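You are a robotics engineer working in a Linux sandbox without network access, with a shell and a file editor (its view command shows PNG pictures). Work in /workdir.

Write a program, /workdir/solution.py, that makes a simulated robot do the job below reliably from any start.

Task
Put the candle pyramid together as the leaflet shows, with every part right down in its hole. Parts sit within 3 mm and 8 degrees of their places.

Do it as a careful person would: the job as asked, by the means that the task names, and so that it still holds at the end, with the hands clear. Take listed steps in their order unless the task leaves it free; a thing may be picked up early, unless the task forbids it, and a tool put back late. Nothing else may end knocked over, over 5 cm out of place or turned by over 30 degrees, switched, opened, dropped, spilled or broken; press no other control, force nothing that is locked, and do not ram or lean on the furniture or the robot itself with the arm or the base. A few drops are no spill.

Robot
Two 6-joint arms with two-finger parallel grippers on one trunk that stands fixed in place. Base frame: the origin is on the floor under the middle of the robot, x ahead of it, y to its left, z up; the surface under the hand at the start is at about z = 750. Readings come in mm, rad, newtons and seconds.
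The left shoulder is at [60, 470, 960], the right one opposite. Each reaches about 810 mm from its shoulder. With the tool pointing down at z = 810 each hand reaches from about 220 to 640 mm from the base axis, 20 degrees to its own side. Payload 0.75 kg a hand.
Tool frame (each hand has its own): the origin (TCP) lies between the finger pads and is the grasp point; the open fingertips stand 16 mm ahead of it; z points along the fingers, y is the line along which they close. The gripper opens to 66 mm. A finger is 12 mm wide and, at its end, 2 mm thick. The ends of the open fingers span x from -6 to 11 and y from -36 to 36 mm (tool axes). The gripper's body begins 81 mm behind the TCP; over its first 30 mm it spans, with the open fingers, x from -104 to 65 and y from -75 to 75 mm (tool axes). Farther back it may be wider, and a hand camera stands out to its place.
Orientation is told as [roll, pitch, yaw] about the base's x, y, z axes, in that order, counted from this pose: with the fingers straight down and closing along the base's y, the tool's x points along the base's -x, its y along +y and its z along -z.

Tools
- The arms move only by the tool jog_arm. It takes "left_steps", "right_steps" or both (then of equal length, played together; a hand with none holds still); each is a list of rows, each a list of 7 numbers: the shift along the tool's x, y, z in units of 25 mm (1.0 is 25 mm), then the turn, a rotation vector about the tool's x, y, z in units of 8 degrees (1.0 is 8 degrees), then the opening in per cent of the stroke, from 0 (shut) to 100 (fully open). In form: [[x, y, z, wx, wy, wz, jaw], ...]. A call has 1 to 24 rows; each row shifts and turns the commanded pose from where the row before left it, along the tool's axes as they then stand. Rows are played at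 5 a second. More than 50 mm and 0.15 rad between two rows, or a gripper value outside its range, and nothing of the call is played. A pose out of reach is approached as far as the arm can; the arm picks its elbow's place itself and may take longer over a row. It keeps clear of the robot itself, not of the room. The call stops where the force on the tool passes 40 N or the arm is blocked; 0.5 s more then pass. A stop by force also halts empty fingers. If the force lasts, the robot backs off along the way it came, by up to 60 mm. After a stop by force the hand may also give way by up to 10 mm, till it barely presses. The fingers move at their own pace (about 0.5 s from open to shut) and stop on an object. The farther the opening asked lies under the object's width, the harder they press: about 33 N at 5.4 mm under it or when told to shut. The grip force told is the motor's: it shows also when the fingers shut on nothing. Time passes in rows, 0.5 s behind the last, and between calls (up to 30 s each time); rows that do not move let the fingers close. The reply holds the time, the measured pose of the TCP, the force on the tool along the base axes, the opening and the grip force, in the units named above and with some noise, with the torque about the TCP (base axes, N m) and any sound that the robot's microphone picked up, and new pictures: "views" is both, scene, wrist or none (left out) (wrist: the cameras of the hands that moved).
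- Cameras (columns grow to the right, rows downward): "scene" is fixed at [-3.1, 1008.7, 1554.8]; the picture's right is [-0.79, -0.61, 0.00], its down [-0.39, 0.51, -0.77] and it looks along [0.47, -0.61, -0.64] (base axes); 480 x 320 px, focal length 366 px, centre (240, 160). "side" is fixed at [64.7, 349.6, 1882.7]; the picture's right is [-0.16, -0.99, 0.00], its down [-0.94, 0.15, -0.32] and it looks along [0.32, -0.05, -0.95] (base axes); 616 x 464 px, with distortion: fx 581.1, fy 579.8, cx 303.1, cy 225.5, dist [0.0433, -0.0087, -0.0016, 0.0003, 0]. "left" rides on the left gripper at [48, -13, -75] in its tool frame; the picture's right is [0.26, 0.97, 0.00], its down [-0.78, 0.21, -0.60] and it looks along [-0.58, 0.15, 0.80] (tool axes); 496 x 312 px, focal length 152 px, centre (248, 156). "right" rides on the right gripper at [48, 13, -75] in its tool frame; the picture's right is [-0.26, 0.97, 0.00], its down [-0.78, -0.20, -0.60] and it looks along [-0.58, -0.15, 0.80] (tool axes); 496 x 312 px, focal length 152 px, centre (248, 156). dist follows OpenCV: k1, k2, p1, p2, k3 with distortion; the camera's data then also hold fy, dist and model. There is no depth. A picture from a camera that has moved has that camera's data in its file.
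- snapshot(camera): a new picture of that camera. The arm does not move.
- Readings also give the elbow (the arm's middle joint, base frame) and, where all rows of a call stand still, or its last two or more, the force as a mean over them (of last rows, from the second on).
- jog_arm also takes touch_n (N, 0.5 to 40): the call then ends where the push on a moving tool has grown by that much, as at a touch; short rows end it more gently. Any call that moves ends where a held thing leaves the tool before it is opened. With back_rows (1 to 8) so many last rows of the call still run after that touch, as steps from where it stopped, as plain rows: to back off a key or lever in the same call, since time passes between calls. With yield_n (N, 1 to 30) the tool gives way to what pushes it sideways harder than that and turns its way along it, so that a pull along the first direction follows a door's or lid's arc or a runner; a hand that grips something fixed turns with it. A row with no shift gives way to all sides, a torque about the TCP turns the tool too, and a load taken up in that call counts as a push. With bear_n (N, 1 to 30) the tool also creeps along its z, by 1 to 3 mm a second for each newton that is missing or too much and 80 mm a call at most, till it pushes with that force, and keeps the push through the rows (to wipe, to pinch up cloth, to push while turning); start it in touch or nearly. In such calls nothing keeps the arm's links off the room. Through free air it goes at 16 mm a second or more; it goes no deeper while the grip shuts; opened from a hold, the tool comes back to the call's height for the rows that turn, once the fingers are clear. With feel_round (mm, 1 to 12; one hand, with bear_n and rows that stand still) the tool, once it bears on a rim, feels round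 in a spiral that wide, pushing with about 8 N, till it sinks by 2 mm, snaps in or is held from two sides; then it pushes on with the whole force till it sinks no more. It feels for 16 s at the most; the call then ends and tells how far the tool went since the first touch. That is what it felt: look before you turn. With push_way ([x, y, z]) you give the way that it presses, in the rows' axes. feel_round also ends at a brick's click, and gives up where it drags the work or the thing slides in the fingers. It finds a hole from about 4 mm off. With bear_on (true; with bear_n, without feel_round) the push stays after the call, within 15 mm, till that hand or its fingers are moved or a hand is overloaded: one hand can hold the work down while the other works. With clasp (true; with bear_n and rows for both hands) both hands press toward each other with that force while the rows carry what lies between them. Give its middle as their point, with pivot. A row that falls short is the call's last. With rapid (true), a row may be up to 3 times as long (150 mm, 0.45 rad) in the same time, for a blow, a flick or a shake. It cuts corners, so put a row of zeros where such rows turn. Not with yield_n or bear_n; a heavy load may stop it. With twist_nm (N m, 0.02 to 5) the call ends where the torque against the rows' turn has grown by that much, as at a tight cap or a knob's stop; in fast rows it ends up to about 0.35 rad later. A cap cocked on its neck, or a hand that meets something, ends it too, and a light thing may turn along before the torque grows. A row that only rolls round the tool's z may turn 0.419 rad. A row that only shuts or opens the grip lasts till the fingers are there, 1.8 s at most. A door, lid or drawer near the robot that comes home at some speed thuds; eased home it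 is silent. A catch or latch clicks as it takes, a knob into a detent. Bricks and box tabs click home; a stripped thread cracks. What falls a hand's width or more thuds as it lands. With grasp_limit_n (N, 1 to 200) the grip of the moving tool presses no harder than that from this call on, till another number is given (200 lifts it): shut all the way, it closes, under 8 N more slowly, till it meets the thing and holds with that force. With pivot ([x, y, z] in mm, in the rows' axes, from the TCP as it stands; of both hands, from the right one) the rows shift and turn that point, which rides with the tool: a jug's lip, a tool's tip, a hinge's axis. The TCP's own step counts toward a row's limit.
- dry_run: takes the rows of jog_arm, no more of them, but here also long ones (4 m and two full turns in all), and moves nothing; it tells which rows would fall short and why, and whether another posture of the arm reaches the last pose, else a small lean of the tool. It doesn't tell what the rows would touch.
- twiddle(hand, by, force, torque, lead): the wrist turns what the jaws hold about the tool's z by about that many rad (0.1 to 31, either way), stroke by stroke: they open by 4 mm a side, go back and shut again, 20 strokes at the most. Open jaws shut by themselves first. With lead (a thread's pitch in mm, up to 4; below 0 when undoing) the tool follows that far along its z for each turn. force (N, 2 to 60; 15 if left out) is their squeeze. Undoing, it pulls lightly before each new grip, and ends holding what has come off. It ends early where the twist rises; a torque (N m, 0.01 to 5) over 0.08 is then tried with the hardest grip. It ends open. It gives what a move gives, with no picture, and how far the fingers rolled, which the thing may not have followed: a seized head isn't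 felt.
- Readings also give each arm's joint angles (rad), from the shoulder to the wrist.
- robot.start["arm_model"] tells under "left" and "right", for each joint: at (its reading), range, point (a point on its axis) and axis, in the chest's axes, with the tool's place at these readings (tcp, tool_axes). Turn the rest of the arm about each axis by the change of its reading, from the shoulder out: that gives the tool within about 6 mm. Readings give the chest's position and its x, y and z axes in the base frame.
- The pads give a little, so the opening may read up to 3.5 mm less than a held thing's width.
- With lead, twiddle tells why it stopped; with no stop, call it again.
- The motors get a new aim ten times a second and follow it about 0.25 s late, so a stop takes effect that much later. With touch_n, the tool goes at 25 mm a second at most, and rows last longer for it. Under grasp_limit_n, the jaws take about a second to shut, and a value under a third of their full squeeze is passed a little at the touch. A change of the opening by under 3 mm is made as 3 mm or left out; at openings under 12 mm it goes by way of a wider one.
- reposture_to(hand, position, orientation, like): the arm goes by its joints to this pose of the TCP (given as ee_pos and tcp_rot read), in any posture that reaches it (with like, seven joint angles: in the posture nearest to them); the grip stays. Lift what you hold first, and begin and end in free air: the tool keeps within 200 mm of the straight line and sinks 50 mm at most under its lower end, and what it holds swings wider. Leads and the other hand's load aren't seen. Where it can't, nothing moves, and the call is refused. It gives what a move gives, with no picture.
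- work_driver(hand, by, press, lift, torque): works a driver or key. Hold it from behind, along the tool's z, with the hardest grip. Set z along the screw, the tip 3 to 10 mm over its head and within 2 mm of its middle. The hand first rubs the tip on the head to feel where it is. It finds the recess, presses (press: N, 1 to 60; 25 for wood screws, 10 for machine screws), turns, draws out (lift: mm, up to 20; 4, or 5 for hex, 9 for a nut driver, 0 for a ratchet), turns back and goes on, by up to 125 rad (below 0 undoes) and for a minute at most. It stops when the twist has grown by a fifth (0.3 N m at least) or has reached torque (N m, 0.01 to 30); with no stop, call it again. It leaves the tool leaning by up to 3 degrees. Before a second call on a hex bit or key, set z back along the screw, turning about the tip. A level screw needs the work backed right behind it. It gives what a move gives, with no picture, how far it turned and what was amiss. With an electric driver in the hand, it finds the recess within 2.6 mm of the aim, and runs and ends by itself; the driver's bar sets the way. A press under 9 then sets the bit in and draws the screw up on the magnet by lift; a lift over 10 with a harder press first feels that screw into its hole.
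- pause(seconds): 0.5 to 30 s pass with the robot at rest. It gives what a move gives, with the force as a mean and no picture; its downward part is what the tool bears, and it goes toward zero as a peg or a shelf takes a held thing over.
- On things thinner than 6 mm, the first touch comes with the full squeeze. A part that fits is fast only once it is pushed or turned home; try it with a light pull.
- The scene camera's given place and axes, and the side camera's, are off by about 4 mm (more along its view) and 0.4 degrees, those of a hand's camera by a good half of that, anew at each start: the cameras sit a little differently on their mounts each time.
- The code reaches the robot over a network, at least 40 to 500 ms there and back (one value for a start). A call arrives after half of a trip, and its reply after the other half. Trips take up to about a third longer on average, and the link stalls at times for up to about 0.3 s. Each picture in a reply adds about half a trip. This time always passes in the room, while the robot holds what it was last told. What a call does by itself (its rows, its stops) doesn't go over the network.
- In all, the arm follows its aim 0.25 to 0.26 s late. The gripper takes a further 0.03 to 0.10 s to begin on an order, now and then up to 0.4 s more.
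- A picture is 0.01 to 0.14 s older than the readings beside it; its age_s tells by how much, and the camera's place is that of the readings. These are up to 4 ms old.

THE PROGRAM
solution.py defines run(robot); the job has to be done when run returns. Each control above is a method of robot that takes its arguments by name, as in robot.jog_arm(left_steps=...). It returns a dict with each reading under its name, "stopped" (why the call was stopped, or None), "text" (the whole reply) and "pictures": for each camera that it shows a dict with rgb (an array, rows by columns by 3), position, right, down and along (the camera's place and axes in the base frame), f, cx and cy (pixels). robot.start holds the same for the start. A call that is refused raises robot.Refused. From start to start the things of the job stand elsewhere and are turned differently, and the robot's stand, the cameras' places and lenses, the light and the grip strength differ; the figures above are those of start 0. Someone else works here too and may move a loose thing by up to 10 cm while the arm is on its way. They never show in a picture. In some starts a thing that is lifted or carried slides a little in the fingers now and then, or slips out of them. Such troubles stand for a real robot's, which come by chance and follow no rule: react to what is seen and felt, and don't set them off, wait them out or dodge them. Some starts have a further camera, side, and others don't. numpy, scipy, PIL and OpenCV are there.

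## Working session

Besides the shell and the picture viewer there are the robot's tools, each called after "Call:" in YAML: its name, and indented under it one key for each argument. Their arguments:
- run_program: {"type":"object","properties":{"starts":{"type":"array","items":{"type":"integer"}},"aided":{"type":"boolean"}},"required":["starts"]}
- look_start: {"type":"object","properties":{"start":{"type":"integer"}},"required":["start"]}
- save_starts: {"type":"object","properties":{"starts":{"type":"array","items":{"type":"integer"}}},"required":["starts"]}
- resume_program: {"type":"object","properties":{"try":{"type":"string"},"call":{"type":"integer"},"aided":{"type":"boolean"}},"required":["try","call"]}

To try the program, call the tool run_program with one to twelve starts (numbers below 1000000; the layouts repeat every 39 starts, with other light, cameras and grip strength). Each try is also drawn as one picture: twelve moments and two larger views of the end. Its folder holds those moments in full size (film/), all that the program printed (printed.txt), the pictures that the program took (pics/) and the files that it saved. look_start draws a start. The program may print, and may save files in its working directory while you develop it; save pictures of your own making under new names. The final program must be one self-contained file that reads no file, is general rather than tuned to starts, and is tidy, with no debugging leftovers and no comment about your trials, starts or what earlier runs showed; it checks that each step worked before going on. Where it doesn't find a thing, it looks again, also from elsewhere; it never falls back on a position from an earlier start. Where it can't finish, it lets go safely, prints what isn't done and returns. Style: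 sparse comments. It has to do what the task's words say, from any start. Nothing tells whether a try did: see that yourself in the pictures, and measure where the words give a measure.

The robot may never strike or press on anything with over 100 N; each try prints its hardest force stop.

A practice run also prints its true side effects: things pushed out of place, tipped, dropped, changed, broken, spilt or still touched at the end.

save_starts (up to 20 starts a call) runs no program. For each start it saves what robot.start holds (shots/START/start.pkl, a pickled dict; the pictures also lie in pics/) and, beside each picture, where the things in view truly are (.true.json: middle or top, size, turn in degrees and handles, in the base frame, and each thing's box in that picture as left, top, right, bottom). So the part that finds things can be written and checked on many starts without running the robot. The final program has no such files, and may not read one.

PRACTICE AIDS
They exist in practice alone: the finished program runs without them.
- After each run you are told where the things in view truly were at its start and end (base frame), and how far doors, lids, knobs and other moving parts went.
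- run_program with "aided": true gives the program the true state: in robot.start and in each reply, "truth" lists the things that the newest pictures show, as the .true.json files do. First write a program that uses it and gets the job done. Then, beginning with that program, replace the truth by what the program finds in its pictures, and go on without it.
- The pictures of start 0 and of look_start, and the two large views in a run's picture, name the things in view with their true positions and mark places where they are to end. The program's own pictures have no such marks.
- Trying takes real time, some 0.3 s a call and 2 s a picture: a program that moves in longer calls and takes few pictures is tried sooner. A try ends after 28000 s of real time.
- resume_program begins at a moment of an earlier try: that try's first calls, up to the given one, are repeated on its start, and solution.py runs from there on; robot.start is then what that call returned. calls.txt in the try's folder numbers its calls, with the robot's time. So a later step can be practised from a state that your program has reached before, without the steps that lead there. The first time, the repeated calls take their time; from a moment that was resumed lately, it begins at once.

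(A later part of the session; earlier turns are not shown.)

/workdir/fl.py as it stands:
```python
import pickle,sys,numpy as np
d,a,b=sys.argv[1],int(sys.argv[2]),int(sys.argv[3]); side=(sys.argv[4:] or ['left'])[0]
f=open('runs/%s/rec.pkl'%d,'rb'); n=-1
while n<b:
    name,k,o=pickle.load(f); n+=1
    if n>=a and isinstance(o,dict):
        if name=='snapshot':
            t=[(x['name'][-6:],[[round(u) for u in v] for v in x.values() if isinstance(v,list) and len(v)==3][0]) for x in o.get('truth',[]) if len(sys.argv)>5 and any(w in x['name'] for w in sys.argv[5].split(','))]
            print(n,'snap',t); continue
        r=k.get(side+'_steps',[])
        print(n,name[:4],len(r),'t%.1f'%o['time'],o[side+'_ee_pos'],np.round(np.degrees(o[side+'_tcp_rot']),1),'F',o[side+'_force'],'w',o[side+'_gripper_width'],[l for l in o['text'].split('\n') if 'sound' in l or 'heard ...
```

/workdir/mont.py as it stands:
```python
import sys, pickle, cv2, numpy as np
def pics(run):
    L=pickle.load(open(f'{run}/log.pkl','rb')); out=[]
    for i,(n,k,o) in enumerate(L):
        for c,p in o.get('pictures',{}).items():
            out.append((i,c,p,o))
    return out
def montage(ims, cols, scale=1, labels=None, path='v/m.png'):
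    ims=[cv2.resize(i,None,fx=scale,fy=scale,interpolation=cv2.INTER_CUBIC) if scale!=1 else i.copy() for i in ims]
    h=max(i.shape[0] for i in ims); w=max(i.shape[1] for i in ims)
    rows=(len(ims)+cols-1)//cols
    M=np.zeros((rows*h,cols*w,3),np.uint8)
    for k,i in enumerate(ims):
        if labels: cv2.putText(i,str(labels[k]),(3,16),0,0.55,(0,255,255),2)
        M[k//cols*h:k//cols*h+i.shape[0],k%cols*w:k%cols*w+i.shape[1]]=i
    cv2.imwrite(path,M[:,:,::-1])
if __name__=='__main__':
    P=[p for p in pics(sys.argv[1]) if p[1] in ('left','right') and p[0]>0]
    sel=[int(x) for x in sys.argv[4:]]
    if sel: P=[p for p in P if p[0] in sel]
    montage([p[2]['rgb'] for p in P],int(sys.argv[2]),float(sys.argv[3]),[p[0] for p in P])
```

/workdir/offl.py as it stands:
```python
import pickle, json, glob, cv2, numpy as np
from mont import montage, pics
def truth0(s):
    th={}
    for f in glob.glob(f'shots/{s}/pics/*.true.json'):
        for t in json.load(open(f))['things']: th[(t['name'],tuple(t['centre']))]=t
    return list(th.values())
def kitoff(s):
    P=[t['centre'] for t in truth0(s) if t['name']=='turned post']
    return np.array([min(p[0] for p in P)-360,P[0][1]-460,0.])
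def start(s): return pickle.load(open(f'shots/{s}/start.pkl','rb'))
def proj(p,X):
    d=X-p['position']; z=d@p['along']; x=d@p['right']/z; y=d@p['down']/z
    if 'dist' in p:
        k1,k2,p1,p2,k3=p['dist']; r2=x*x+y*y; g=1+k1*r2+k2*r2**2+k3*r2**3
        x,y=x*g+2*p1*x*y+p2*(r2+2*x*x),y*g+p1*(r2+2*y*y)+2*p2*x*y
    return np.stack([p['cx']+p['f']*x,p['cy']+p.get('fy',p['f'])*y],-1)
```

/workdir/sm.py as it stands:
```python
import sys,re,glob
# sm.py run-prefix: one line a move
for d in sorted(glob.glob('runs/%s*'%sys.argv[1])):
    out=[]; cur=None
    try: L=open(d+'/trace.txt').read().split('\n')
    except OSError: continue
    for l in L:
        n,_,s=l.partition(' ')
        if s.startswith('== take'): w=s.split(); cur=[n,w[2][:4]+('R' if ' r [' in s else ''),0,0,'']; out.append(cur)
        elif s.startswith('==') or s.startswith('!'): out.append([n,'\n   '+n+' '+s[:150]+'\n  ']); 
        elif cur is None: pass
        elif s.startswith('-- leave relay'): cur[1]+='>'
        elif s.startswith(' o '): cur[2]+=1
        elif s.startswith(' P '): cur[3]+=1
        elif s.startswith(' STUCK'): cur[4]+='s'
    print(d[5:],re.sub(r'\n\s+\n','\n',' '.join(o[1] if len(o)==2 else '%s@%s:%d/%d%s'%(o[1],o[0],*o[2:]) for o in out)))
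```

```bash
cd /workdir && cat src/d_arm.py src/f_paths.py
```

```text
# ---------------------------------------------------------------- the arms

def finger_shape(side):
    def inner(z):
        return 0.75 + 0.087 * (15 - z)

    mirror, s = np.diag([1.0, side, 1, 1]), Shape(1.5)
    blade = [(x, inner(18) + t, 18) for x in (-2.2, 7.8) for t in (0, 1.4)]
    blade += [(x, y, z) for x, z in ((-26.2, -53.9), (19.5, -39.4)) for y in (inner(z), 26.8)]
    knuckle = [(17.4 + 10 * math.cos(a), -48.8 + 10 * math.sin(a)) for a in np.radians([-70, -25, 15, 50, 85])]
    s.hull(BLACK, apply(mirror, blade))
    s.hull(BLACK, apply(mirror, [(x, y, z) for x, z in knuckle + [(0, -50)] for y in (inner(z), 27)]), edges=False)
    s.box(BLACK, (-17, 19), (inner(-57), 27), (-90, -52), mirror, edges=False).done()
    s.edges = s.edges[(s.edges[:, 2] > -30) | ((s.edges[:, 2] > -48) & (s.edges[:, 0] < 0))]
    return s


FINGERS = {side: finger_shape(side) for side in (1, -1)}
PALM = Shape().box(OTHER, (-50, 50), (-75, 75), (-150, -81), edges=False).box(
    OTHER, (-104, 66), (-32, 32), (-150, -81), edges=False).box(
    OTHER, (32, 68), (-32, 32), (-90, -58), edges=False).lathe(OTHER, [(42, -235), (42, -150)]).done()
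LINK = Shape().lathe(OTHER, [(50, -30), (50, 310)]).done()
# How far each joint rests from its aim after it has turned down, and up; and how far that may differ.
LAG = np.radians([[0.3, 1.6, 0.9, 0.12, 0.14, 0.24], [-0.28, 0.27, 0.12, -0.12, -0.11, -0.2]])
LAG_RANGE = np.radians([0.15, 0.6, 0.35, 0.08, 0.12, 0.12])
WEIGHTS = np.array([[8.0], [8], [8.5]]) / 1000 * (np.arange(6) <= [[1], [2], [5]])
WRIST_SAG = np.radians([0, 0, 0, 0.78, 0.6, 0])
# Spread of the errors learnt from pictures: zero, give and gain of each joint, stand, tool, rest at this posture.
ERRORS = np.r_[np.array([1, 1, 1.2, 2.5, 2, 2.5, 0.01, 0.1, 0.2, 0.5, 0.7, 0.01, 0.4, 0.5, 0.3, 0.3, 0.5, 0.2]) * DEG,
               5, 4, 4, np.full(3, 0.4 * DEG), 1, 1, 2.5, np.full(3, 0.3 * DEG), 1, 1, 1, np.full(3, 0.22 * DEG)]


class Arm:
    def __init__(self, robot, side):
        self.robot, self.side = robot, side
        model = robot.start['arm_model'][side]
        points, axes, at, ranges = (np.delete(model[k], 2, 0) for k in ('point', 'axis', 'at', 'range'))
        self.signs = np.where([1, 0, 0, 1, 0, 1], np.sign(axes[0, 2]), 1.0)
        self.shoulder = points[1] + robot.start['chest position']
        upper = points[2] - points[1]
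        self.upper, self.fore, self.palm = norm(upper), norm(points[4] - points[2]), norm(model['tcp'] - points[4])
        self.crook = math.atan2((rot(-Z * at[0] * self.signs[0]) @ upper)[0], upper[2]) - at[1]
        self.low, self.high = ranges[:, 0] + 0.08, ranges[:, 1] - 0.08
        self.low[4] = 0.2
        self.lag = LAG.copy()
        self.errors, self.doubt = np.zeros(len(ERRORS)), np.diag(ERRORS ** 2)
        self.q, self.opening, self.node, self.body = None, 100.0, None, None
        self.read(robot.start)
        self.aim, self.in_step = self.q.copy(), False
        self.mount = inv(self.fk(self.q)) @ camera_pose(robot.start['pictures'][side])

    def frames(self, q):
        waist = rot(Z * q[0])
        fore = waist @ rot(Y * (q[1] + q[2]))
        rolled = fore @ rot(Z * q[3])
        R = rolled @ rot(Y * q[4]) @ rot(Z * q[5])
        elbow = self.shoulder + waist @ (math.sin(q[1] + self.crook), 0, math.cos(q[1] + self.crook)) * self.upper
        wrist = elbow + fore[:, 2] * self.fore
        return (pose(wrist + R[:, 2] * self.palm, R), np.array([self.shoulder] * 2 + [elbow] + [wrist] * 3),
                np.array([Z, waist[:, 1], waist[:, 1], fore[:, 2], rolled[:, 1], R[:, 2]]))

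    def fk(self, q):
        return self.frames(q)[0]

    def jacobian(self, q, point=(0, 0, 0)):
        T, points, axes = self.frames(q)
        return np.vstack([cross(axes, apply(T, point) - points).T, axes.T])

    def ik(self, T):
        w = T[:3, 3] - T[:3, 2] * self.palm - self.shoulder
        d, a, b = norm(w), self.upper, self.fore
        if not 100 < d < a + b - 0.5:
            return None
        down, q0 = math.atan2(math.hypot(w[0], w[1]), w[2]), math.atan2(w[1], w[0])
        q1 = down - math.acos((a * a + d * d - b * b) / (2 * a * d)) - self.crook
        pitch = down + math.acos((b * b + d * d - a * a) / (2 * b * d))
        R = (rot(Z * q0) @ rot(Y * pitch)).T @ T[:3, :3]
        return np.array([q0, q1, pitch - q1, math.atan2(R[1, 2], R[0, 2]), math.acos(np.clip(R[2, 2], -1, 1)),
                         math.atan2(R[2, 1], -R[2, 0])])

    def weight(self, q):
        """Rough torque of the arm's own weight at each joint, in N m."""
        T, points, axes = self.frames(q)
        middles = np.vstack([(points[1:3] + 2 * points[2:4]) / 3, points[3] + 75 * T[:3, 2]])
        return (WEIGHTS * dot(middles[:, None] - points, cross(axes, Z))).sum(0)

    def lags(self, q):
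        weight = self.weight(q)
        load = np.r_[1, np.clip(weight[1:3] / (6.5, 4.2), (0.3, 0.6), 2), 1, 1, 1]
        return self.lag * load + WRIST_SAG * weight

    def _joint_terms(self, q):
        return np.array([np.ones(6), self.weight(q), q - (0, 0.3, 1.3, 0, 1, 0)])

    def hand(self, q=None):
        """Where the tool truly is at these joint readings."""
        q, e = self.q if q is None else q, self.errors
        T = self.fk(q + (e[:18].reshape(3, 6) * self._joint_terms(q)).sum(0)) @ pose(e[24:27], rot(e[27:30]))
        return nudge(shifted(spin(1, e[21:24], self.shoulder) @ T, e[18:21]), e[30:])

    def error_rates(self):
        T, J = self.fk(self.q), self.jacobian(self.q)
        stand = np.eye(6)
        stand[:3, 3:] = cross(np.eye(3), T[:3, 3] - self.shoulder).T
        return np.hstack([*(J * t for t in self._joint_terms(self.q)), stand, np.kron(np.eye(2), T[:3, :3]), np.eye(6)])

    def belief(self):
        H = self.error_rates()
        return self.hand(), H @ self.doubt @ H.T + spread(0.12, 0.03)

    def learn(self, T, cov):
        """Takes in the tool's pose and its covariance after a fit that began from belief()."""
        mean, before = self.belief()
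        gain = self.doubt @ self.error_rates().T @ np.linalg.inv(before)
        self.errors = self.errors + gain @ gap(T, mean)
        self.doubt = self.doubt - gain @ (before - cov) @ gain.T
        self.errors[30:] += gap(T, self.hand())

    def lose_bearings(self):
        self.doubt[18:24, 18:24] += spread(3, (0.05, 0.05, 0.6))

    def solve(self, T):
        """Joint readings at which the tool truly stands at T, or None."""
        aim = T
        for _ in range(4):
            q = self.ik(aim)
            if q is None:
                return None
            miss = gap(T, self.hand(q))
            if norm(miss[:3]) < 0.03:
                break
            aim = nudge(aim, miss)
        return q if (q > self.low).all() and (q < self.high).all() else None

    def read(self, reply):
        q = np.delete(reply[self.side + '_joint angles'], 2) * self.signs
        roll, pitch, yaw = reply[self.side + '_tcp_rot']
        T = pose(reply[self.side + '_ee_pos'], rot(Z * yaw) @ rot(Y * pitch) @ rot(X * roll) @ np.diag([-1.0, 1, -1]))
        weights = np.array([8, 8, 8, 1500, 1500, 1500.0])
        J = self.jacobian(q) * weights[:, None]
        q = q + np.linalg.solve(J.T @ J + 2500 ** 2 * np.eye(6), J.T @ (weights * gap(T, self.fk(q))))
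        if self.q is not None:
            keep = np.where(np.arange(len(ERRORS)) < 30, 1, math.exp(-norm(q - self.q) / 0.8))
            self.errors = self.errors * keep
            self.doubt = self.doubt * np.outer(keep, keep) + np.diag((1 - keep ** 2) * ERRORS ** 2)
        self.q, self.width, self.reply = q, reply[self.side + '_gripper_width'], reply

    def links(self, q=None):
        _, points, _ = self.frames(self.q if q is None else q)
        return [pose(a, swing(Z, b - a)) for a, b in (points[1:3], points[2:4])]


def camera_pose(picture):
    U, _, V = np.linalg.svd(np.c_[picture['right'], picture['down'], picture['along']])
    return pose(picture['position'], U @ V)


def finger_nodes(hand, width):
    return [Node(pose((0, side * width / 2, 0)), hand, shape) for side, shape in FINGERS.items()]


# ---------------------------------------------------------------- keeping clear

def finger_cloud():
    fine, coarse = FINGERS[1].surface(3.5)[0], FINGERS[1].surface(8.0)[0]
    return np.vstack([fine[fine[:, 2] > -5], coarse[coarse[:, 2] <= -5]])


BACK_OFF, HOVER, SHOULDER = 40.0, 16.0, np.eye(6)[1]
PARKS = {'left': (300, 620, 1060), 'right': (300, -520, 1060)}
FINGER_CLOUD, PALM_CLOUD = finger_cloud(), PALM.surface(14.0)[0]


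def finger_points(width):
    one = FINGER_CLOUD + (0, width / 2, 0)
    return np.vstack([one, one * (1, -1, 1)])


class Sweep:
    """How far a hand, with what it holds, keeps from everything else."""

    def __init__(self, cell, arm, width, held=None, ignore=(), extra=(), alone=False):
        self.arm = arm
        self.points = np.vstack([finger_points(width), PALM_CLOUD])
        self.margins = np.interp(self.points[:, 2], (-90, -50, 0, 18), (7, 3.5, 1.5, 0.5))
        if held is not None:
            self.points = np.vstack([self.points, held])
            self.margins = np.r_[self.margins, np.zeros(len(held))]
        self.floor = cell.kit.T[2, 3] - 12
        bodies = [(b.shape, b.world()) for b in (*cell.fixtures, cell.room, cell.stand)] + list(extra)
        bodies += [(p.kind.shape, p.world()) for p in cell.parts if p not in ignore and p.arm is not arm
                   and not (alone and p.arm)]
        if not alone:
            other = cell.other(arm)
            bodies += hand_bodies(other, other.q, other.width)
        self.bodies = [(shape, inv(T), apply(T, shape.middle)) for shape, T in bodies]

    def room(self, q, T=None, enough=10.0):
        P = apply(self.arm.hand(q) if T is None else T, self.points)
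        elbow, wrist = self.arm.frames(q)[1][2:4]
        P, margins = np.vstack([P, np.linspace(elbow, wrist, 8)]), np.r_[self.margins, np.full(8, 50)]
        least = min(enough, (P[:, 2] - self.floor - margins).min())
        for shape, back, middle in self.bodies:
            if least < -4:
                break
            near = dot(P - middle, P - middle) < (shape.radius + margins + least) ** 2
            if near.any():
                reach = margins[near].max() + least + 1
                least = min(least, (shape.distance(apply(back, P[near]), reach) - margins[near]).min())
        return least

    def passes(self, a, b, need, slack):
        """Whether the straight way in joint space keeps `need` mm clear; less is asked near the given tight postures."""
        lever, s = np.array([700, 700, 600, 330, 330, 110.0]), 0.0
        length = norm((b - a) * lever) + 1e-6
        while s < 1:
            q = a + (b - a) * s
            wanted = min([need] + [room - 1 + 0.08 * norm((q - at) * lever) for at, room in slack])
            room = self.room(q, enough=45.0)
            if room < wanted:
                return False
            s += max(room - wanted / 2, 8) / length
        return True


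def hand_bodies(arm, q, width):
    T = arm.hand(q)
    return [(PALM, T), *((s, T @ pose((0, side * width / 2, 0))) for side, s in FINGERS.items()),
            *((LINK, link) for link in arm.links(q))]


def sweep_now(cell, arm):
    part = cell.held(arm)
    width, held = (arm.width, apply(part.node.T, part.kind.points)) if part else (max(arm.width, arm.opening * 0.66), None)
    sweep = Sweep(cell, arm, width, held, extra=cell.hazards)
    return sweep if sweep.room(arm.q) > 0 else Sweep(cell, arm, width, held)


def route(sweep, start, goal):
    """Joint postures from start to goal that keep clear, by way of lifted ones where need be."""
    arm = sweep.arm
    slack = [(q, sweep.room(q, enough=30.0)) for q in (start, goal)]

    def lifted(q, height, way=0, jitter=0.0):
        T, up = arm.hand(q), None
        if way < 3:
            up = arm.solve(shifted(T, (Z + unit((arm.shoulder - T[:3, 3]) * (1, 1, 0)) * 0.3 * way) * height))
        if up is None or np.abs(up - q).max() > 1.2:
            up = q - SHOULDER * height / 450
        return np.clip(up + RNG.normal(size=6) * (1, 1, 1, 1, 1, 0) * jitter, arm.low, arm.high)

    def ways():
        yield []
        for way, height in itertools.product((0, 3, 1), (40, 80, 130, 190)):
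            yield [lifted(start, height, way), lifted(goal, height, way)]
        for n in range(45):
            heights, kinds = RNG.uniform((20, 70, 70, 20), (60, 260, 260, 60)), RNG.integers(0, 5, 2).repeat(2)
            yield [lifted(q, h, way, (h > 60) * n / 150) for q, h, way in zip((start, start, goal, goal), heights, kinds)]

    for need in 22, 12, 6, 2:
        for way in ways():
            way = [start, *way, goal]
            if all(sweep.passes(a, b, need, slack) for a, b in zip(way, way[1:])):
                return way
    raise Trouble('no clear way for the %s arm' % arm.side)


def travel(cell, arm, goal, short=False):
    """Goes to a posture; with `short`, only as far as there is ample room."""
    for _ in range(3):
        cell.resync(arm)
        sweep = sweep_now(cell, arm)
        way, path = route(sweep, arm.q, goal), []
        for a, b in zip(way, way[1:]):
            count = 2 + int(max(norm(arm.fk(a)[:3, 3] - arm.fk(b)[:3, 3]) / 26, np.abs(b - a).max() / 0.085))
            path += [a + (b - a) * (0.5 * s + 1.5 * s * s - s ** 3) for s in np.arange(1, count + 1) / count]
        most = max(sweep.room(q, enough=31.0) for q in path[::3]) if short else 0
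        while short and path and sweep.room(path[-1], enough=30.0) < min(30, most - 1):
            path.pop()
        if not path or cell.follow(arm, path) and np.abs(arm.q - path[-1]).max() < 2.5 * DEG:
            return
    raise Trouble('the %s arm is held up' % arm.side)


def solved(arm, T):
    q = arm.solve(T)
    if q is None:
        raise Trouble('out of the reach of the %s arm' % arm.side)
    return q


def first_reached(arm, goals):
    return next((T for T in goals if arm.solve(T) is not None), goals[-1])


def withdraw(cell, arm):
    """Draws a hand up or back out of a tight place."""
    cell.resync(arm)
    for _ in range(8):
        sweep, T = sweep_now(cell, arm), arm.hand()
        if sweep.room(arm.q) > 8:
            return
        goals = [shifted(T, 15 * way) for way in (Z, unit(Z - T[:3, 2]), -T[:3, 2])]
        rooms = [-99 if arm.solve(U) is None else sweep.room(arm.solve(U), U) for U in goals]
        slide(cell, arm, goals[0 if cell.held(arm) and rooms[0] > -99 else int(np.argmax(rooms))], 5.0)


def park(cell, arm):
    q = solved(arm, pose(PARKS[arm.side], tool(0)))
    if np.abs(q - arm.q).max() > 0.1:
        travel(cell, arm, q)


def reach(cell, arm, goal, review):
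    """Goes to the pose that goal() gives; on the way, with room still to spare, review() gets a fresh view."""
    travel(cell, arm, solved(arm, goal()), short=True)
    review(cell.look(arm))
    travel(cell, arm, solved(arm, goal()))


def slide(cell, arm, goal, step=8.0, tolerance=None, point=PAD, loose=np.zeros(3)):
    """Moves a point on the tool in a straight line, and then, if asked, trims till it is within the tolerance."""
    start = arm.hand() @ pose(point)
    d = gap(goal @ pose(point), start)
    length = max(norm(d[:3]), norm(d[3:]) * 200)
    count = 1 + int(length / step)
    path = [solved(arm, nudge(start, d * k / count) @ pose(-point)) for k in range(1, count + 1)]
    if np.abs(np.diff([arm.q, *path], axis=0)).max() > 0.7:
        raise Trouble('no straight way for the %s arm' % arm.side)
    if (length > 3 or not tolerance or not arm.in_step) and not cell.follow(arm, path):
        raise Trouble('the %s arm is held up' % arm.side)
    if tolerance:
        cell.settle(arm, path[-1], tolerance, point, loose)


def back_off(cell, arm, way):
    goals = [shifted(arm.hand(), way * BACK_OFF * share) for share in (1, 0.75, 0.5, 0.3)]
    slide(cell, arm, first_reached(arm, goals), 6.0)


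def vantage(cell, arm, target, distance, cost, sees=None):
    """A clear posture from which the hand's camera has the target in the open upper half of its picture."""
    sweep, found = Sweep(cell, arm, arm.width, extra=cell.hazards), []
    heading = math.atan2(*(target - arm.shoulder)[1::-1])
    for turn, slope, far, (u, v) in itertools.product(
            np.radians([0, -15, 15, -30, 30, -50, 50, -75, 75]), np.radians([5, 15, 25, 35, 45, 55, 65, 80]),
            distance * np.array([1, 1.3, 1.7, 2.3]), ((0, -0.3), (0, -0.6))):
        sight = rot(Z * (heading + turn)) @ (math.cos(slope), 0, -math.sin(slope))
        ray = arm.mount[:3, :3] @ unit((u, v, 1))
        R = tool(heading + turn, math.pi / 2 - slope - math.atan2(-ray[0], ray[2]))
        R = swing(R @ ray, sight) @ R
        T = pose(target - far * sight - R @ arm.mount[:3, 3], R)
        if arm.ik(T) is not None:
            found.append((cost(sight, far) + 0.2 * abs(turn) - 0.2 * v, len(found), T))
    for _, _, T in sorted(found):
        q = arm.solve(T)
        if q is not None and sweep.room(q, T, 25.0) >= 25 and (sees is None or sees(apply(T, arm.mount[:3, 3]))):
            return q
    return None
```

```bash
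cd /workdir && cat src/dev_trace.py 2>/dev/null | head -80; ls; cat trc.sh; python sm.py 026_start54
```

```text
build.sh
dev.py
dev_all.py
dev_arm.py
dev_ba.py
dev_cam.py
dev_find.py
dev_fing.py
dev_gmm.py
dev_k.py
dev_kit.py
dev_log.py
dev_shape.py
dev_trace.py
dev_truth.py
dev_views.py
ed.py
edit1.py
explib.py
fl.py
found.pkl
mont.py
o1.txt
o2.txt
offl.py
pics
pk.py
pk2.py
plot.py
raw.py
runs
shots
show.py
sm.py
solution.py
src
start0
t1.py
t10.py
t11.py
t12.py
t13.py
t14.py
t15.py
t16.py
t17.py
t18.py
t19.py
t2.py
t20.py
t21.py
t22.py
t23.py
t24.py
t25.py
t26.py
t27.py
t28.py
t29.py
t3.py
t30.py
t31.py
t32.py
t33.py
t34.py
t35.py
t36.py
t37.py
t38.py
t39.py
t4.py
t40.py
t41.py
t42.py
t43.py
t44.py
t45.py
t46.py
t47.py
t5.py
t50.py
t51.py
t52.py
t53.py
t54.py
t55.py
t55lib.py
t56.py
t57.py
t58.py
t59.py
t6.py
t7.py
t8.py
t9.py
tmp.py
trc.sh
tz.py
v
views_0.pkl
views_35.pkl
x1.py
x2.py
x3.py
x4.py
x5.py
x6.py
x7.py
trc () 
{ 
    awk -v a=$2 -v b=$3 '$1>=a && $1<=b' runs/$1/trace.txt | sed -E 's/ s 0\.[0-9]+//; s/  +/ /g' | awk '{ if ($2=="o"||$2=="P") printf "%s; ", $0; else printf "\n%s\n", $0 }' | grep -v '^$'
}
026_start54 
   29 == survey 19 seated 0
   snow@29:3/1 fir@72:7/2 snow@143:3/1 post@183:5/1 post@246:2/1 post@279:2/1 post@313:2/1 
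   349 ! TROUBLE the post is not where it was in seated
   353 ! TROUBLE the post is not where it was in seated
   355 ! forget post
   376 ! forget fir
   378 == survey 19 seated 5
   fir@378:4/1 post@417:0/0 
   425 ! replan
   post@425:0/0 
   433 ! replan
   post>@433:1/0 post@461:2/2s cros@498:2/1 cand@536:8/3s cand@630:2/1 cand@663:0/0 
   670 ! replan
   cand@670:0/0 
   673 ! TROUBLE the hub shaft is not where it was in take>seize>reach>review>track_loose
   675 ! forget hub shaft
   711 == survey 19 seated 10
   cand@711:2/1 cand@752:5/1 hub@812:0/0 
   835 ! TROUBLE the grip on the hub shaft is wrong in take>seize
   hub@837:0/0 
   858 ! TROUBLE the grip on the hub shaft is wrong in take>seize
   hub@860:0/0 
   875 ! TROUBLE the grip on the hub shaft is wrong in take>seize
   hub@877:0/0 
   896 ! TROUBLE the hub shaft is not where it was in take>seize>track_loose
   898 ! forget hub shaft
   934 == survey 19 seated 12
   hub>@934:1/0 
   965 ! TROUBLE the hub shaft is not where it was in step>advance>carry_out>track_loose
  
```

```bash
cd /workdir && ls runs/026_start54 runs/026_start54/film | head -60; . ./trc.sh; trc 026_start54 300 380; cat dev_log.py; cat raw.py show.py
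```

```text
runs/026_start54:
calls.txt
film
film.png
pics
printed.txt
rec.pkl
solution.py
states.pkl
trace.txt

runs/026_start54/film:
00_0s.png
01_42s.png
02_106s.png
03_211s.png
04_328s.png
05_509s.png
06_654s.png
07_832s.png
08_1045s.png
09_1350s.png
10_1501s.png
11_1666s.png
303 o [-1.3,0.4,30.8] t 0.4; 306 o [-0.4,-0.1,19.1] t 0.4; 308 P [-0.9,0.1,9.7] t 0.2; 
310 sunk [0.2,-0.2,0.6]
313 seated post [-0.3,-0.2,0] t 0.3
313 == take post l [-165,170,5] tilt 0 g [0,118] 20 tool 20 c 0 t 453 wall 678 45 base [-0.6,0.2]
329 taken w 15.2 [0.6,0,-0.2,-0.6,0.2,0.2]
329 -- leave final [-48,48,5] tool 20 c 0
335 o [-1.9,1.2,29.6] t 0.2; 342 o [0.2,0.5,20.1] t 0.8; 344 P [-0.5,0.5,11.1] t 0.1; 
346 sunk [-1.2,0.7,0.3]
349 ! TROUBLE the post is not where it was in seated
353 ! TROUBLE the post is not where it was in seated
355 ! forget post
376 ! forget fir
378 == survey 19 seated 5
378 == take fir l [-11,49,38] tilt 103 g [-3,37] 60 tool 43 c 3 t 544 wall 820 66 base [1.3,-5.4]


import pickle as _pk, time as _tm
class _Rec:
    def __init__(s, robot):
        s._r, s.start, s.Refused, s._f, s.n = robot, robot.start, robot.Refused, open('rec.pkl', 'wb'), 0
        s._put('start', {}, robot.start)
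    def _put(s, name, k, o):
        if isinstance(o, dict) and o.get('pictures'):
            o = dict(o, pictures={c: dict(p, rgb=cv2.imencode('.png', p['rgb'])[1]) for c, p in o['pictures'].items()})
        _pk.dump((name, k, o), s._f); s._f.flush()
    def __getattr__(s, name):
        def f(**k):
            s.n += 1
            try: o = getattr(s._r, name)(**k)
            except s.Refused as e: s._put(name, k, str(e)); raise
            s._put(name, k, o); return o
        return f
_run = run
def run(robot):
    _run(robot if type(robot).__name__ == 'Replay' else _Rec(robot))


class _P(_pk.Pickler):
    def persistent_id(s, o):
        if isinstance(o, type) and _G.get(o.__name__) is o: return ('class', o.__name__)
        if isinstance(o, Kind): return ('kind', o.name)
        if isinstance(o, Shape): return ('shape', _shapes().index(o))
        if isinstance(o, _Rec) or isinstance(o, dict) and ('pictures' in o or 'text' in o): return ('none', 0)
def _shapes(): return [KIT, BASE, ROOM, STAND, LINK, PALM, FINGERS[1], FINGERS[-1], UNSEEN] + [k.shape for k in KINDS]
_JOB = [None, None]
def _dump(c, name, **k):
    if _JOB[1] == 'snapshot' or name == 'step':
        import io
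        b = io.BytesIO(); _P(b).dump(_JOB[0])
        with open('states.pkl', 'ab') as f: _pk.dump((c.robot.n, name == 'step', b.getvalue()), f)
    _JOB[1] = name
_wrap(Job, '__init__', None, lambda j, r: _JOB.__setitem__(0, j))
_wrap(Cell, 'call', None, _dump)
_wrap(Job, 'step', None, lambda j: _dump(j.cell, 'step'))
import pickle,sys,cv2,numpy as np
from mont import montage
run=sys.argv[1]; want=[int(x) for x in sys.argv[2].split(',')]; sc=float(sys.argv[3]) if len(sys.argv)>3 else 1
crop=eval(sys.argv[4]) if len(sys.argv)>4 else None
f=open('runs/%s/rec.pkl'%run,'rb'); ims=[]; labs=[]
for n in range(max(want)+1):
    name,k,o=pickle.load(f)
    if n in want:
        for c,p in o['pictures'].items():
            im=cv2.imdecode(p['rgb'],1)
            if crop: im=im[crop[1]:crop[3],crop[0]:crop[2]]
            ims.append(cv2.resize((255*(im/255.)**0.8).astype(np.uint8),None,fx=sc,fy=sc,interpolation=cv2.INTER_CUBIC)); labs.append(n)
montage(ims,max(1,min(len(ims),int(1500//ims[0].shape[1]))),labels=labs)
exec(open('dev.py').read())
run=sys.argv[1]; want=[int(x) for x in sys.argv[2].split(',')]; sc=float(sys.argv[3]) if len(sys.argv)>3 else 1
crop=eval(sys.argv[4]) if len(sys.argv)>4 else None; P=pictures(run,want)
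ims=[draw(view_at(run,n,P[n])[1],sc=sc,crop=crop,dots=not os.environ.get('RAW')) for n in want]
montage(ims,max(1,min(len(ims),int(1500//ims[0].shape[1]))),labels=want)
```

```bash
cd /workdir && sed -n 340,356p runs/026_start54/calls.txt | cut -c1-200; python show.py 026_start54 "329,335,342,344,349,353" 1.5 "(0,0,496,312)"; python fl.py 026_start54 329 354 left post,fir
```

```text
340 490.2 s jog_arm
341 491.5 s jog_arm
342 491.7 s snapshot
343 493.7 s jog_arm
344 493.9 s snapshot
345 495.7 s jog_arm
346 497.2 s jog_arm
347 498.8 s jog_arm
348 501.3 s jog_arm
349 501.5 s snapshot
350 503.1 s reposture_to
351 508.8 s jog_arm
352 510.9 s jog_arm
353 511.1 s snapshot
354 511.6 s snapshot
355 511.9 s snapshot
356 514.1 s snapshot
329 snap [('en fir', [534, 323, 821]), ('d post', [358, 460, 859]), ('d post', [476, 242, 838]), ('d post', [573, 338, 838]), ('d post', [573, 242, 838])]
330 repo 0 t476.0 [358.1, 460.6, 917.1] [ -0.4 -20.3   1.4] F [0.7, -0.3, 0.7] w 15.2 [] 
331 jog_ 14 t479.6 [475.3, 337.9, 955.5] [  0.1 -20.4 -18.3] F [0.1, 0.3, 0.3] w 15.2 [] 
332 snap [('en fir', [534, 323, 821]), ('d post', [477, 339, 898]), ('d post', [476, 242, 838]), ('d post', [573, 338, 838]), ('d post', [573, 242, 838])]
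333 repo 0 t481.0 [475.4, 337.9, 955.6] [  0.1 -20.4 -18.3] F [0.0, 0.1, 0.0] w 15.2 [] 
334 jog_ 5 t482.7 [473.6, 338.6, 925.5] [ -0.1 -20.4 -18.3] F [-1.9, -0.3, -0.7] w 15.2 [] 
335 snap [('en fir', [534, 323, 821]), ('d post', [475, 339, 868]), ('d post', [476, 242, 838]), ('d post', [573, 338, 838]), ('d post', [573, 242, 838])]
336 jog_ 5 t484.9 [475.5, 337.7, 916.0] [ -0.2 -21.1 -18. ] F [-0.4, 0.8, -0.3] w 15.2 [] 
337 jog_ 3 t486.2 [476.6, 338.0, 916.5] [ -0.1 -21.4 -18.1] F [-0.2, -0.8, 0.6] w 15.2 [] 
338 jog_ 3 t487.5 [475.5, 336.7, 915.8] [ -0.6 -21.3 -17.9] F [1.0, 0.5, -0.6] w 15.2 [] 
339 jog_ 3 t488.8 [475.7, 338.9, 915.6] [  0.2 -21.1 -18.4] F [-0.5, 0.1, -0.5] w 15.2 [] 
340 jog_ 3 t490.2 [475.5, 337.4, 915.9] [ -0.3 -21.3 -18. ] F [-0.2, 0.6, -0.3] w 15.2 [] 
341 jog_ 3 t491.5 [475.6, 337.7, 916.0] [ -0.2 -21.3 -18.1] F [0.3, -0.3, -0.4] w 15.2 [] 
342 snap [('en fir', [534, 323, 821]), ('d post', [478, 338, 858]), ('d post', [476, 242, 838]), ('d post', [573, 338, 838]), ('d post', [573, 242, 838])]
343 jog_ 5 t493.7 [474.9, 338.1, 907.3] [ -0.2 -20.2 -18.1] F [0.6, 0.5, 0.2] w 15.2 [] 
344 snap [('en fir', [534, 323, 821]), ('d post', [476, 338, 849]), ('d post', [476, 242, 838]), ('d post', [573, 338, 838]), ('d post', [573, 242, 838])]
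345 jog_ 4 t495.7 [475.5, 337.8, 901.4] [ -0.1 -20.2 -18.2] F [-0.6, -0.9, -0.8] w 15.2 [] 
346 jog_ 4 t497.2 [474.4, 338.2, 896.2] [ -0.1 -20.3 -18.2] F [0.2, 0.0, 0.5] w 15.2 [] 
347 jog_ 3 t498.8 [474.5, 338.4, 896.3] [  0.  -20.3 -18.3] F [-0.1, 0.9, 0.0] w 38.2 [] 
348 jog_ 9 t501.3 [460.9, 342.6, 933.4] [ -0.1 -20.3 -18.3] F [0.3, 0.7, -0.2] w 38.2 [] 
349 snap [('en fir', [486, 353, 794]), ('d post', [478, 269, 802]), ('d post', [476, 240, 839]), ('d post', [637, 316, 810]), ('d post', [570, 234, 839])]
350 repo 0 t503.1 [461.0, 342.8, 933.5] [  0.  -20.3 -18.4] F [0.5, -0.2, 0.1] w 38.2 [] 
351 jog_ 24 t508.8 [427.9, 380.9, 927.8] [ -3.6 -45.7 -32.5] F [-0.2, -0.1, 1.4] w 38.2 [] 
352 jog_ 7 t510.9 [427.6, 380.8, 892.2] [ -3.9 -45.3 -32.3] F [-0.7, -0.3, 0.0] w 38.2 [] 
353 snap [('en fir', [486, 353, 794]), ('d post', [478, 269, 802]), ('d post', [476, 240, 838]), ('d post', [637, 316, 810]), ('d post', [571, 233, 838])]
354 snap [('en fir', [486, 353, 794]), ('d post', [478, 269, 802]), ('d post', [476, 240, 838]), ('d post', [637, 316, 810]), ('d post', [571, 233, 838])]
```

View /workdir/v/m.png

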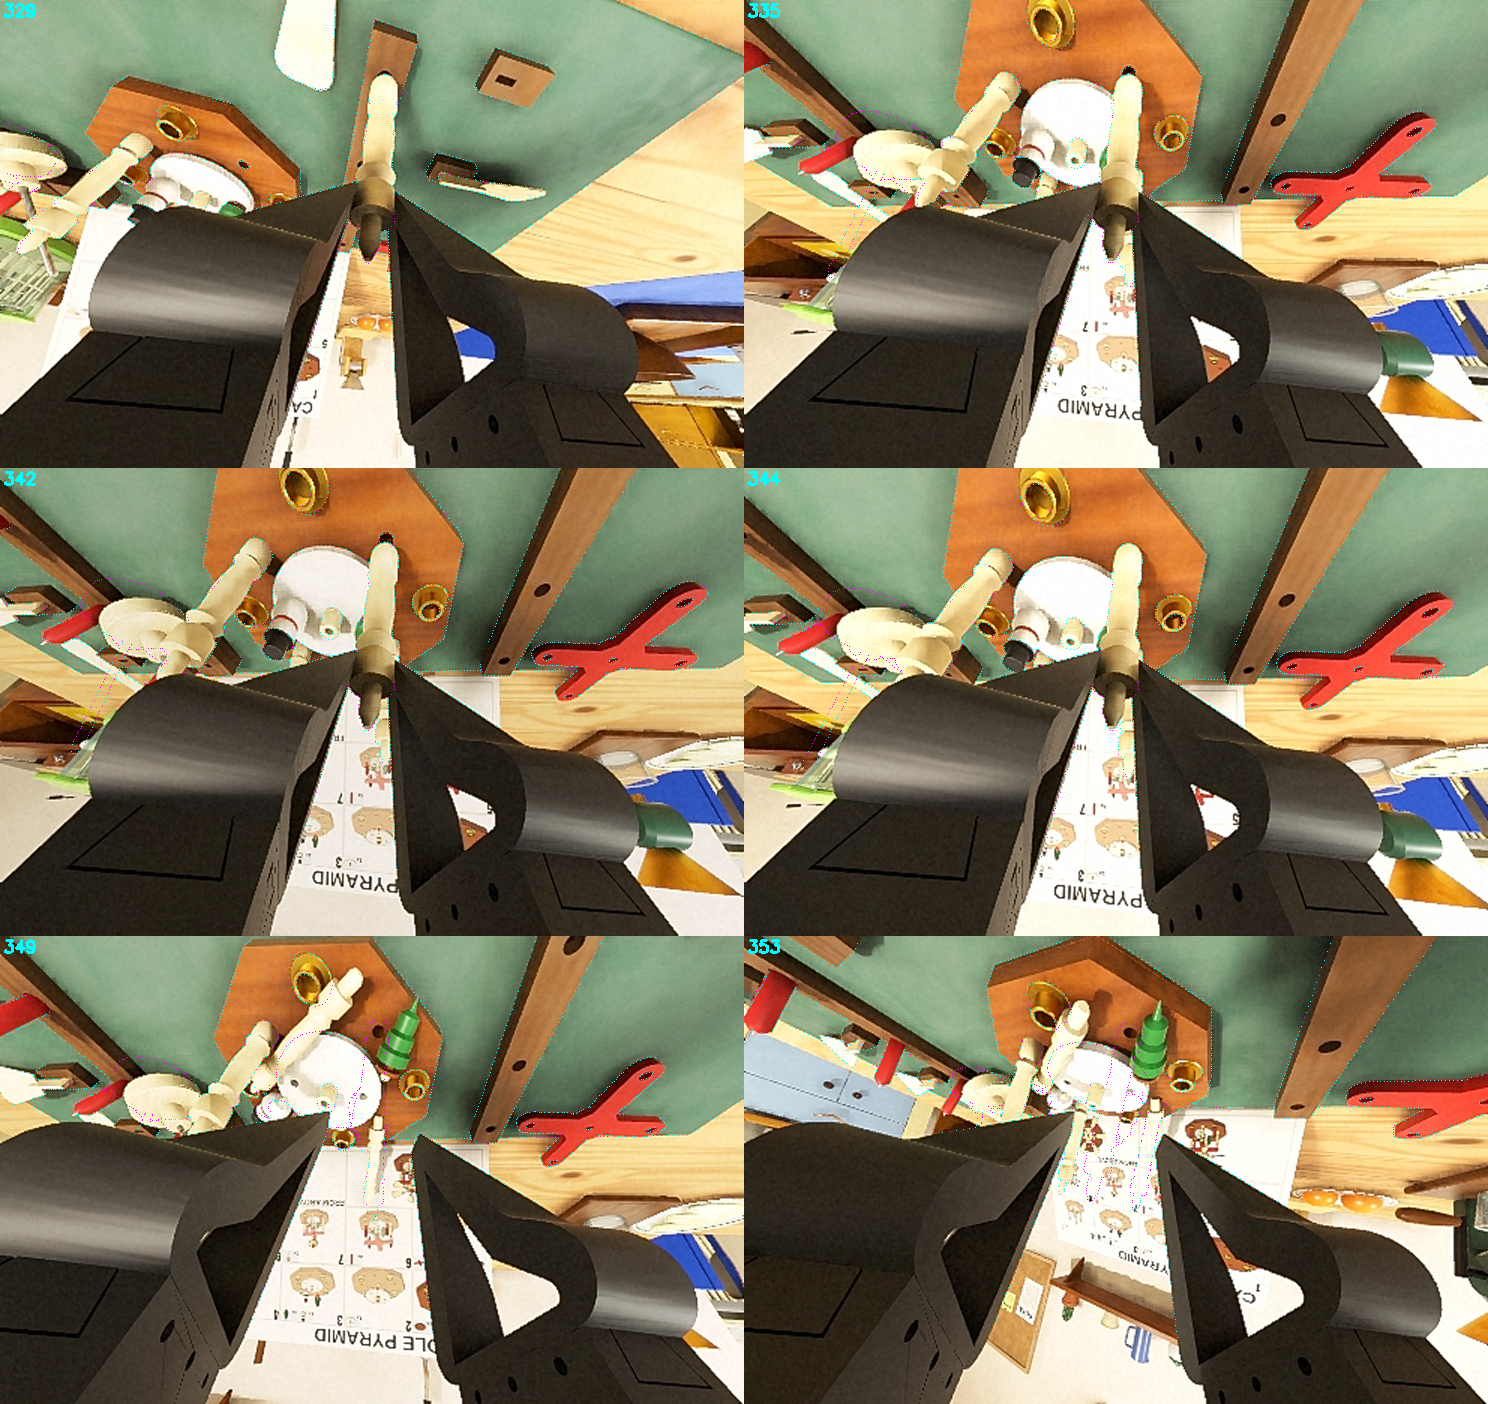

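```bash
cd /workdir && cat dev.py | head -90; . ./trc.sh; trc 026_start54 660 970 | cut -c1-330
```

```text
import glob, pickle, sys, time, os
exec(compile(''.join(open(f).read() for f in sorted(glob.glob('/workdir/src/?_*.py'))),'all.py','exec'))
import offl
from mont import montage
np.set_printoptions(suppress=True,linewidth=200,precision=2)
def rec(run):
    f=open(f'{run}/rec.pkl','rb'); out=[]
    try:
        while 1: out.append(pickle.load(f))
    except EOFError: return out
def dec(o):
    if isinstance(o,dict) and o.get('pictures'): o=dict(o,pictures={c:dict(p,rgb=cv2.imdecode(p['rgb'],1)) if p['rgb'].ndim<3 else p for c,p in o['pictures'].items()})
    return o
def draw(view,targets=None,sc=2,crop=None,dots=True):
    im=cv2.resize((255*(view.rgb/255.)**0.8).astype(np.uint8),None,fx=sc,fy=sc,interpolation=cv2.INTER_CUBIC)
    e=Edges(view,[b for b in view.bodies if b.shape not in (ROOM,LINK,PALM)] if targets is None else targets)
    if len(e.uv) and dots:
        r,q=e.search(2)
        for uv,a,b in zip(e.uv,r,q):
            u,v=np.round((uv+0.5)*sc-0.5).astype(int); im[v-(sc>1.5):v+1,u-(sc>1.5):u+1]=(0,255,255) if abs(a)<.9 and b>.25 else (255,0,255)
    if crop: im=im[int(crop[1]*sc):int(crop[3]*sc),int(crop[0]*sc):int(crop[2]*sc)].copy()
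    return im
class Done(BaseException): pass
class Replay:
    class Refused(Exception): pass
    def __init__(s,run,stop=None): s.R=rec(run); s.start=dec(s.R[0][2]); s.n=0; s.stop=min(stop or 10**6,len(s.R)-1); s.bad=0
    def __getattr__(s,name):
        def f(**k):
            if s.n>=s.stop: raise Done()
            s.n+=1; n,kk,o=s.R[s.n]
            if n!=name or set(k)!=set(kk) or any(np.shape(k[a])!=np.shape(kk[a]) for a in k):
                if not s.bad: print('DIVERGED at',s.n,name,n)
                s.bad+=1
                if n!=name: raise Done()
            if isinstance(o,str): raise s.Refused(o)
            return dec(o)
        return f
def replay(run,stop=None,patch=None,quiet=True,src=None):
    import io,contextlib
    G={'__name__':'sol'}; exec(compile(open(src or run+'/solution.py').read(),'sol.py','exec'),G); r=Replay(run,stop); G['ROBOT']=r
    if patch: patch(G)
    cwd=os.getcwd(); os.chdir('/tmp')
    try:
        with contextlib.redirect_stdout(io.StringIO() if quiet else sys.stdout): G['run'](r)
    except Done as e:
        tb=e.__traceback__; G['FRAMES']=[]
        while tb: G['FRAMES'].append(tb.tb_frame); tb=tb.tb_next
    except Exception as e: print('ended by',repr(e))
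    finally: os.chdir(cwd)
    if r.bad: print('diverged',r.bad)
    return G

def _shapes(): return [KIT, BASE, ROOM, STAND, LINK, PALM, FINGERS[1], FINGERS[-1], UNSEEN] + [k.shape for k in KINDS]
class _U(pickle.Unpickler):
    def persistent_load(s,p):
        return {'class':lambda:globals()[p[1]],'kind':lambda:next(k for k in KINDS if k.name==p[1]),'shape':lambda:_shapes()[p[1]],'none':lambda:None}[p[0]]()
def state(run,call,step=False):
    """The job as it stood at the last dump at or before this call."""
    import io
    f=open('runs/%s/states.pkl'%run,'rb'); last=None
    while 1:
        try: n,st,b=pickle.load(f)
        except EOFError: break
        if n>call: break
        if st or not step: last=b
    return _U(io.BytesIO(last)).load()
def pictures(run,calls):
    f=open('runs/%s/rec.pkl'%run,'rb'); out={}
    for n in range(max(calls)+1):
        o=pickle.load(f)[2]
        if n in calls: out[n]=dec(o)['pictures']
    return out
def view_at(run,n,pic=None):
    j=state(run,n); c=j.cell; (name,p),=(pic or pictures(run,[n])[n]).items()
    if name in c.fixed: return j,View(p,c.fixed[name],c.mat(name,p),c.stage())
    arm=getattr(c,name); T=arm.node.T; bodies=[b for b in c.stage() if b is not arm.body]; arm.node.T=T
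    return j,View(p,Node(arm.mount,arm.node),c.mat(name,p),bodies,arm.node)
660 sunk [-0.3,0.3,0.7]
663 seated candle [0,0,0] t 0.3
663 == take candle l [2,-254,2] tilt 13 g [0,59] 20 tool 32 c 0.2 t 1129 wall 1935 250 base [1.1,-5.6]
670 ! replan
670 == take candle l [-2,-245,1] tilt 10 g [0,59] 20 tool 23 c 0.1 t 1147 wall 1954 254 base [1.2,-5.6]
673 ! TROUBLE the hub shaft is not where it was in take>seize>reach>review>track_loose
675 ! forget hub shaft
711 == survey 19 seated 10
711 == take candle l [-5,-243,1] tilt 10 g [0,59] 20 tool 18 c 0.2 t 1214 wall 2045 269 base [1.3,-5.6]
729 taken w 12.6 [0.3,0,0.2,-0.7,0.3,0.3]
729 -- leave final [7,77,21] tool 20 c 0.3
736 o [-1.2,0.6,29.6] t 0.1; 745 o [0.3,0.3,16.8] t 0.6; 747 P [-0.1,0.7,7.4] t 0.4; 
749 sunk [-0.4,0.7,0.2]
752 seated candle [0,0.2,0] t 0.2
752 == take candle l [75,-245,0] tilt 0 g [0,59] 40 tool 40 c 0.2 t 1282 wall 2125 272 base [0.9,-5.5]
768 taken w 12.6 [-1.9,0,-0.3,-0.3,-0.4,0.2]
768 -- leave final [-82,0,22] tool 40 c 0.6
775 o [-0.8,-0.2,28.8] t 0.1; 785 o [0.7,0.6,17.7] t 0.7; 789 o [-0.6,0.1,17.3] t 0.8; 798 o [0,0.9,17.5] t 0.8; 805 o [0.4,-0.3,17.3] t 0.7; 807 P [-0.1,-0.5,9.2] t 0.5; 
809 sunk [0.3,-0.4,0.9]
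812 seated candle [0.5,-0.2,0] t 0.5
812 == take hub shaft l [-40,-273,-75] tilt 41 g [-2,162] 40 tool 20 c 0.2 t 1366 wall 2222 277 base [1.7,-5.8]
835 ! TROUBLE the grip on the hub shaft is wrong in take>seize
837 == take hub shaft l [-38,-275,-76] tilt 41 g [-2,162] 40 tool 8 c 0.9 t 1403 wall 2257 281 base [1.3,-5.6]
858 ! TROUBLE the grip on the hub shaft is wrong in take>seize
860 == take hub shaft l [-40,-274,-76] tilt 41 g [-2,162] 40 tool 20 c 1.7 t 1436 wall 2296 287 base [1.1,-5.3]
875 ! TROUBLE the grip on the hub shaft is wrong in take>seize
877 == take hub shaft l [-41,-274,-75] tilt 41 g [0,159] 40 tool 20 c 0.5 t 1464 wall 2335 294 base [1,-5.4]
896 ! TROUBLE the hub shaft is not where it was in take>seize>track_loose
898 ! forget hub shaft
934 == survey 19 seated 12
934 == take hub shaft l [76,-135,129] tilt 137 g [0,112] 110 tool 34 c 0.4 t 1563 wall 2479 346 base [1.1,-5.5]
951 taken w 19.8 [0.3,-0.1,-0.1,0.1,-1.4,0.2]
951 -- leave relay [27,244,7] tool 32 c 0.5
959 o [-0.6,-0.6,14.4] t 78; 
962 sunk [-0.4,-0.4,-1.4]
965 ! TROUBLE the hub shaft is not where it was in step>advance>carry_out>track_loose
```

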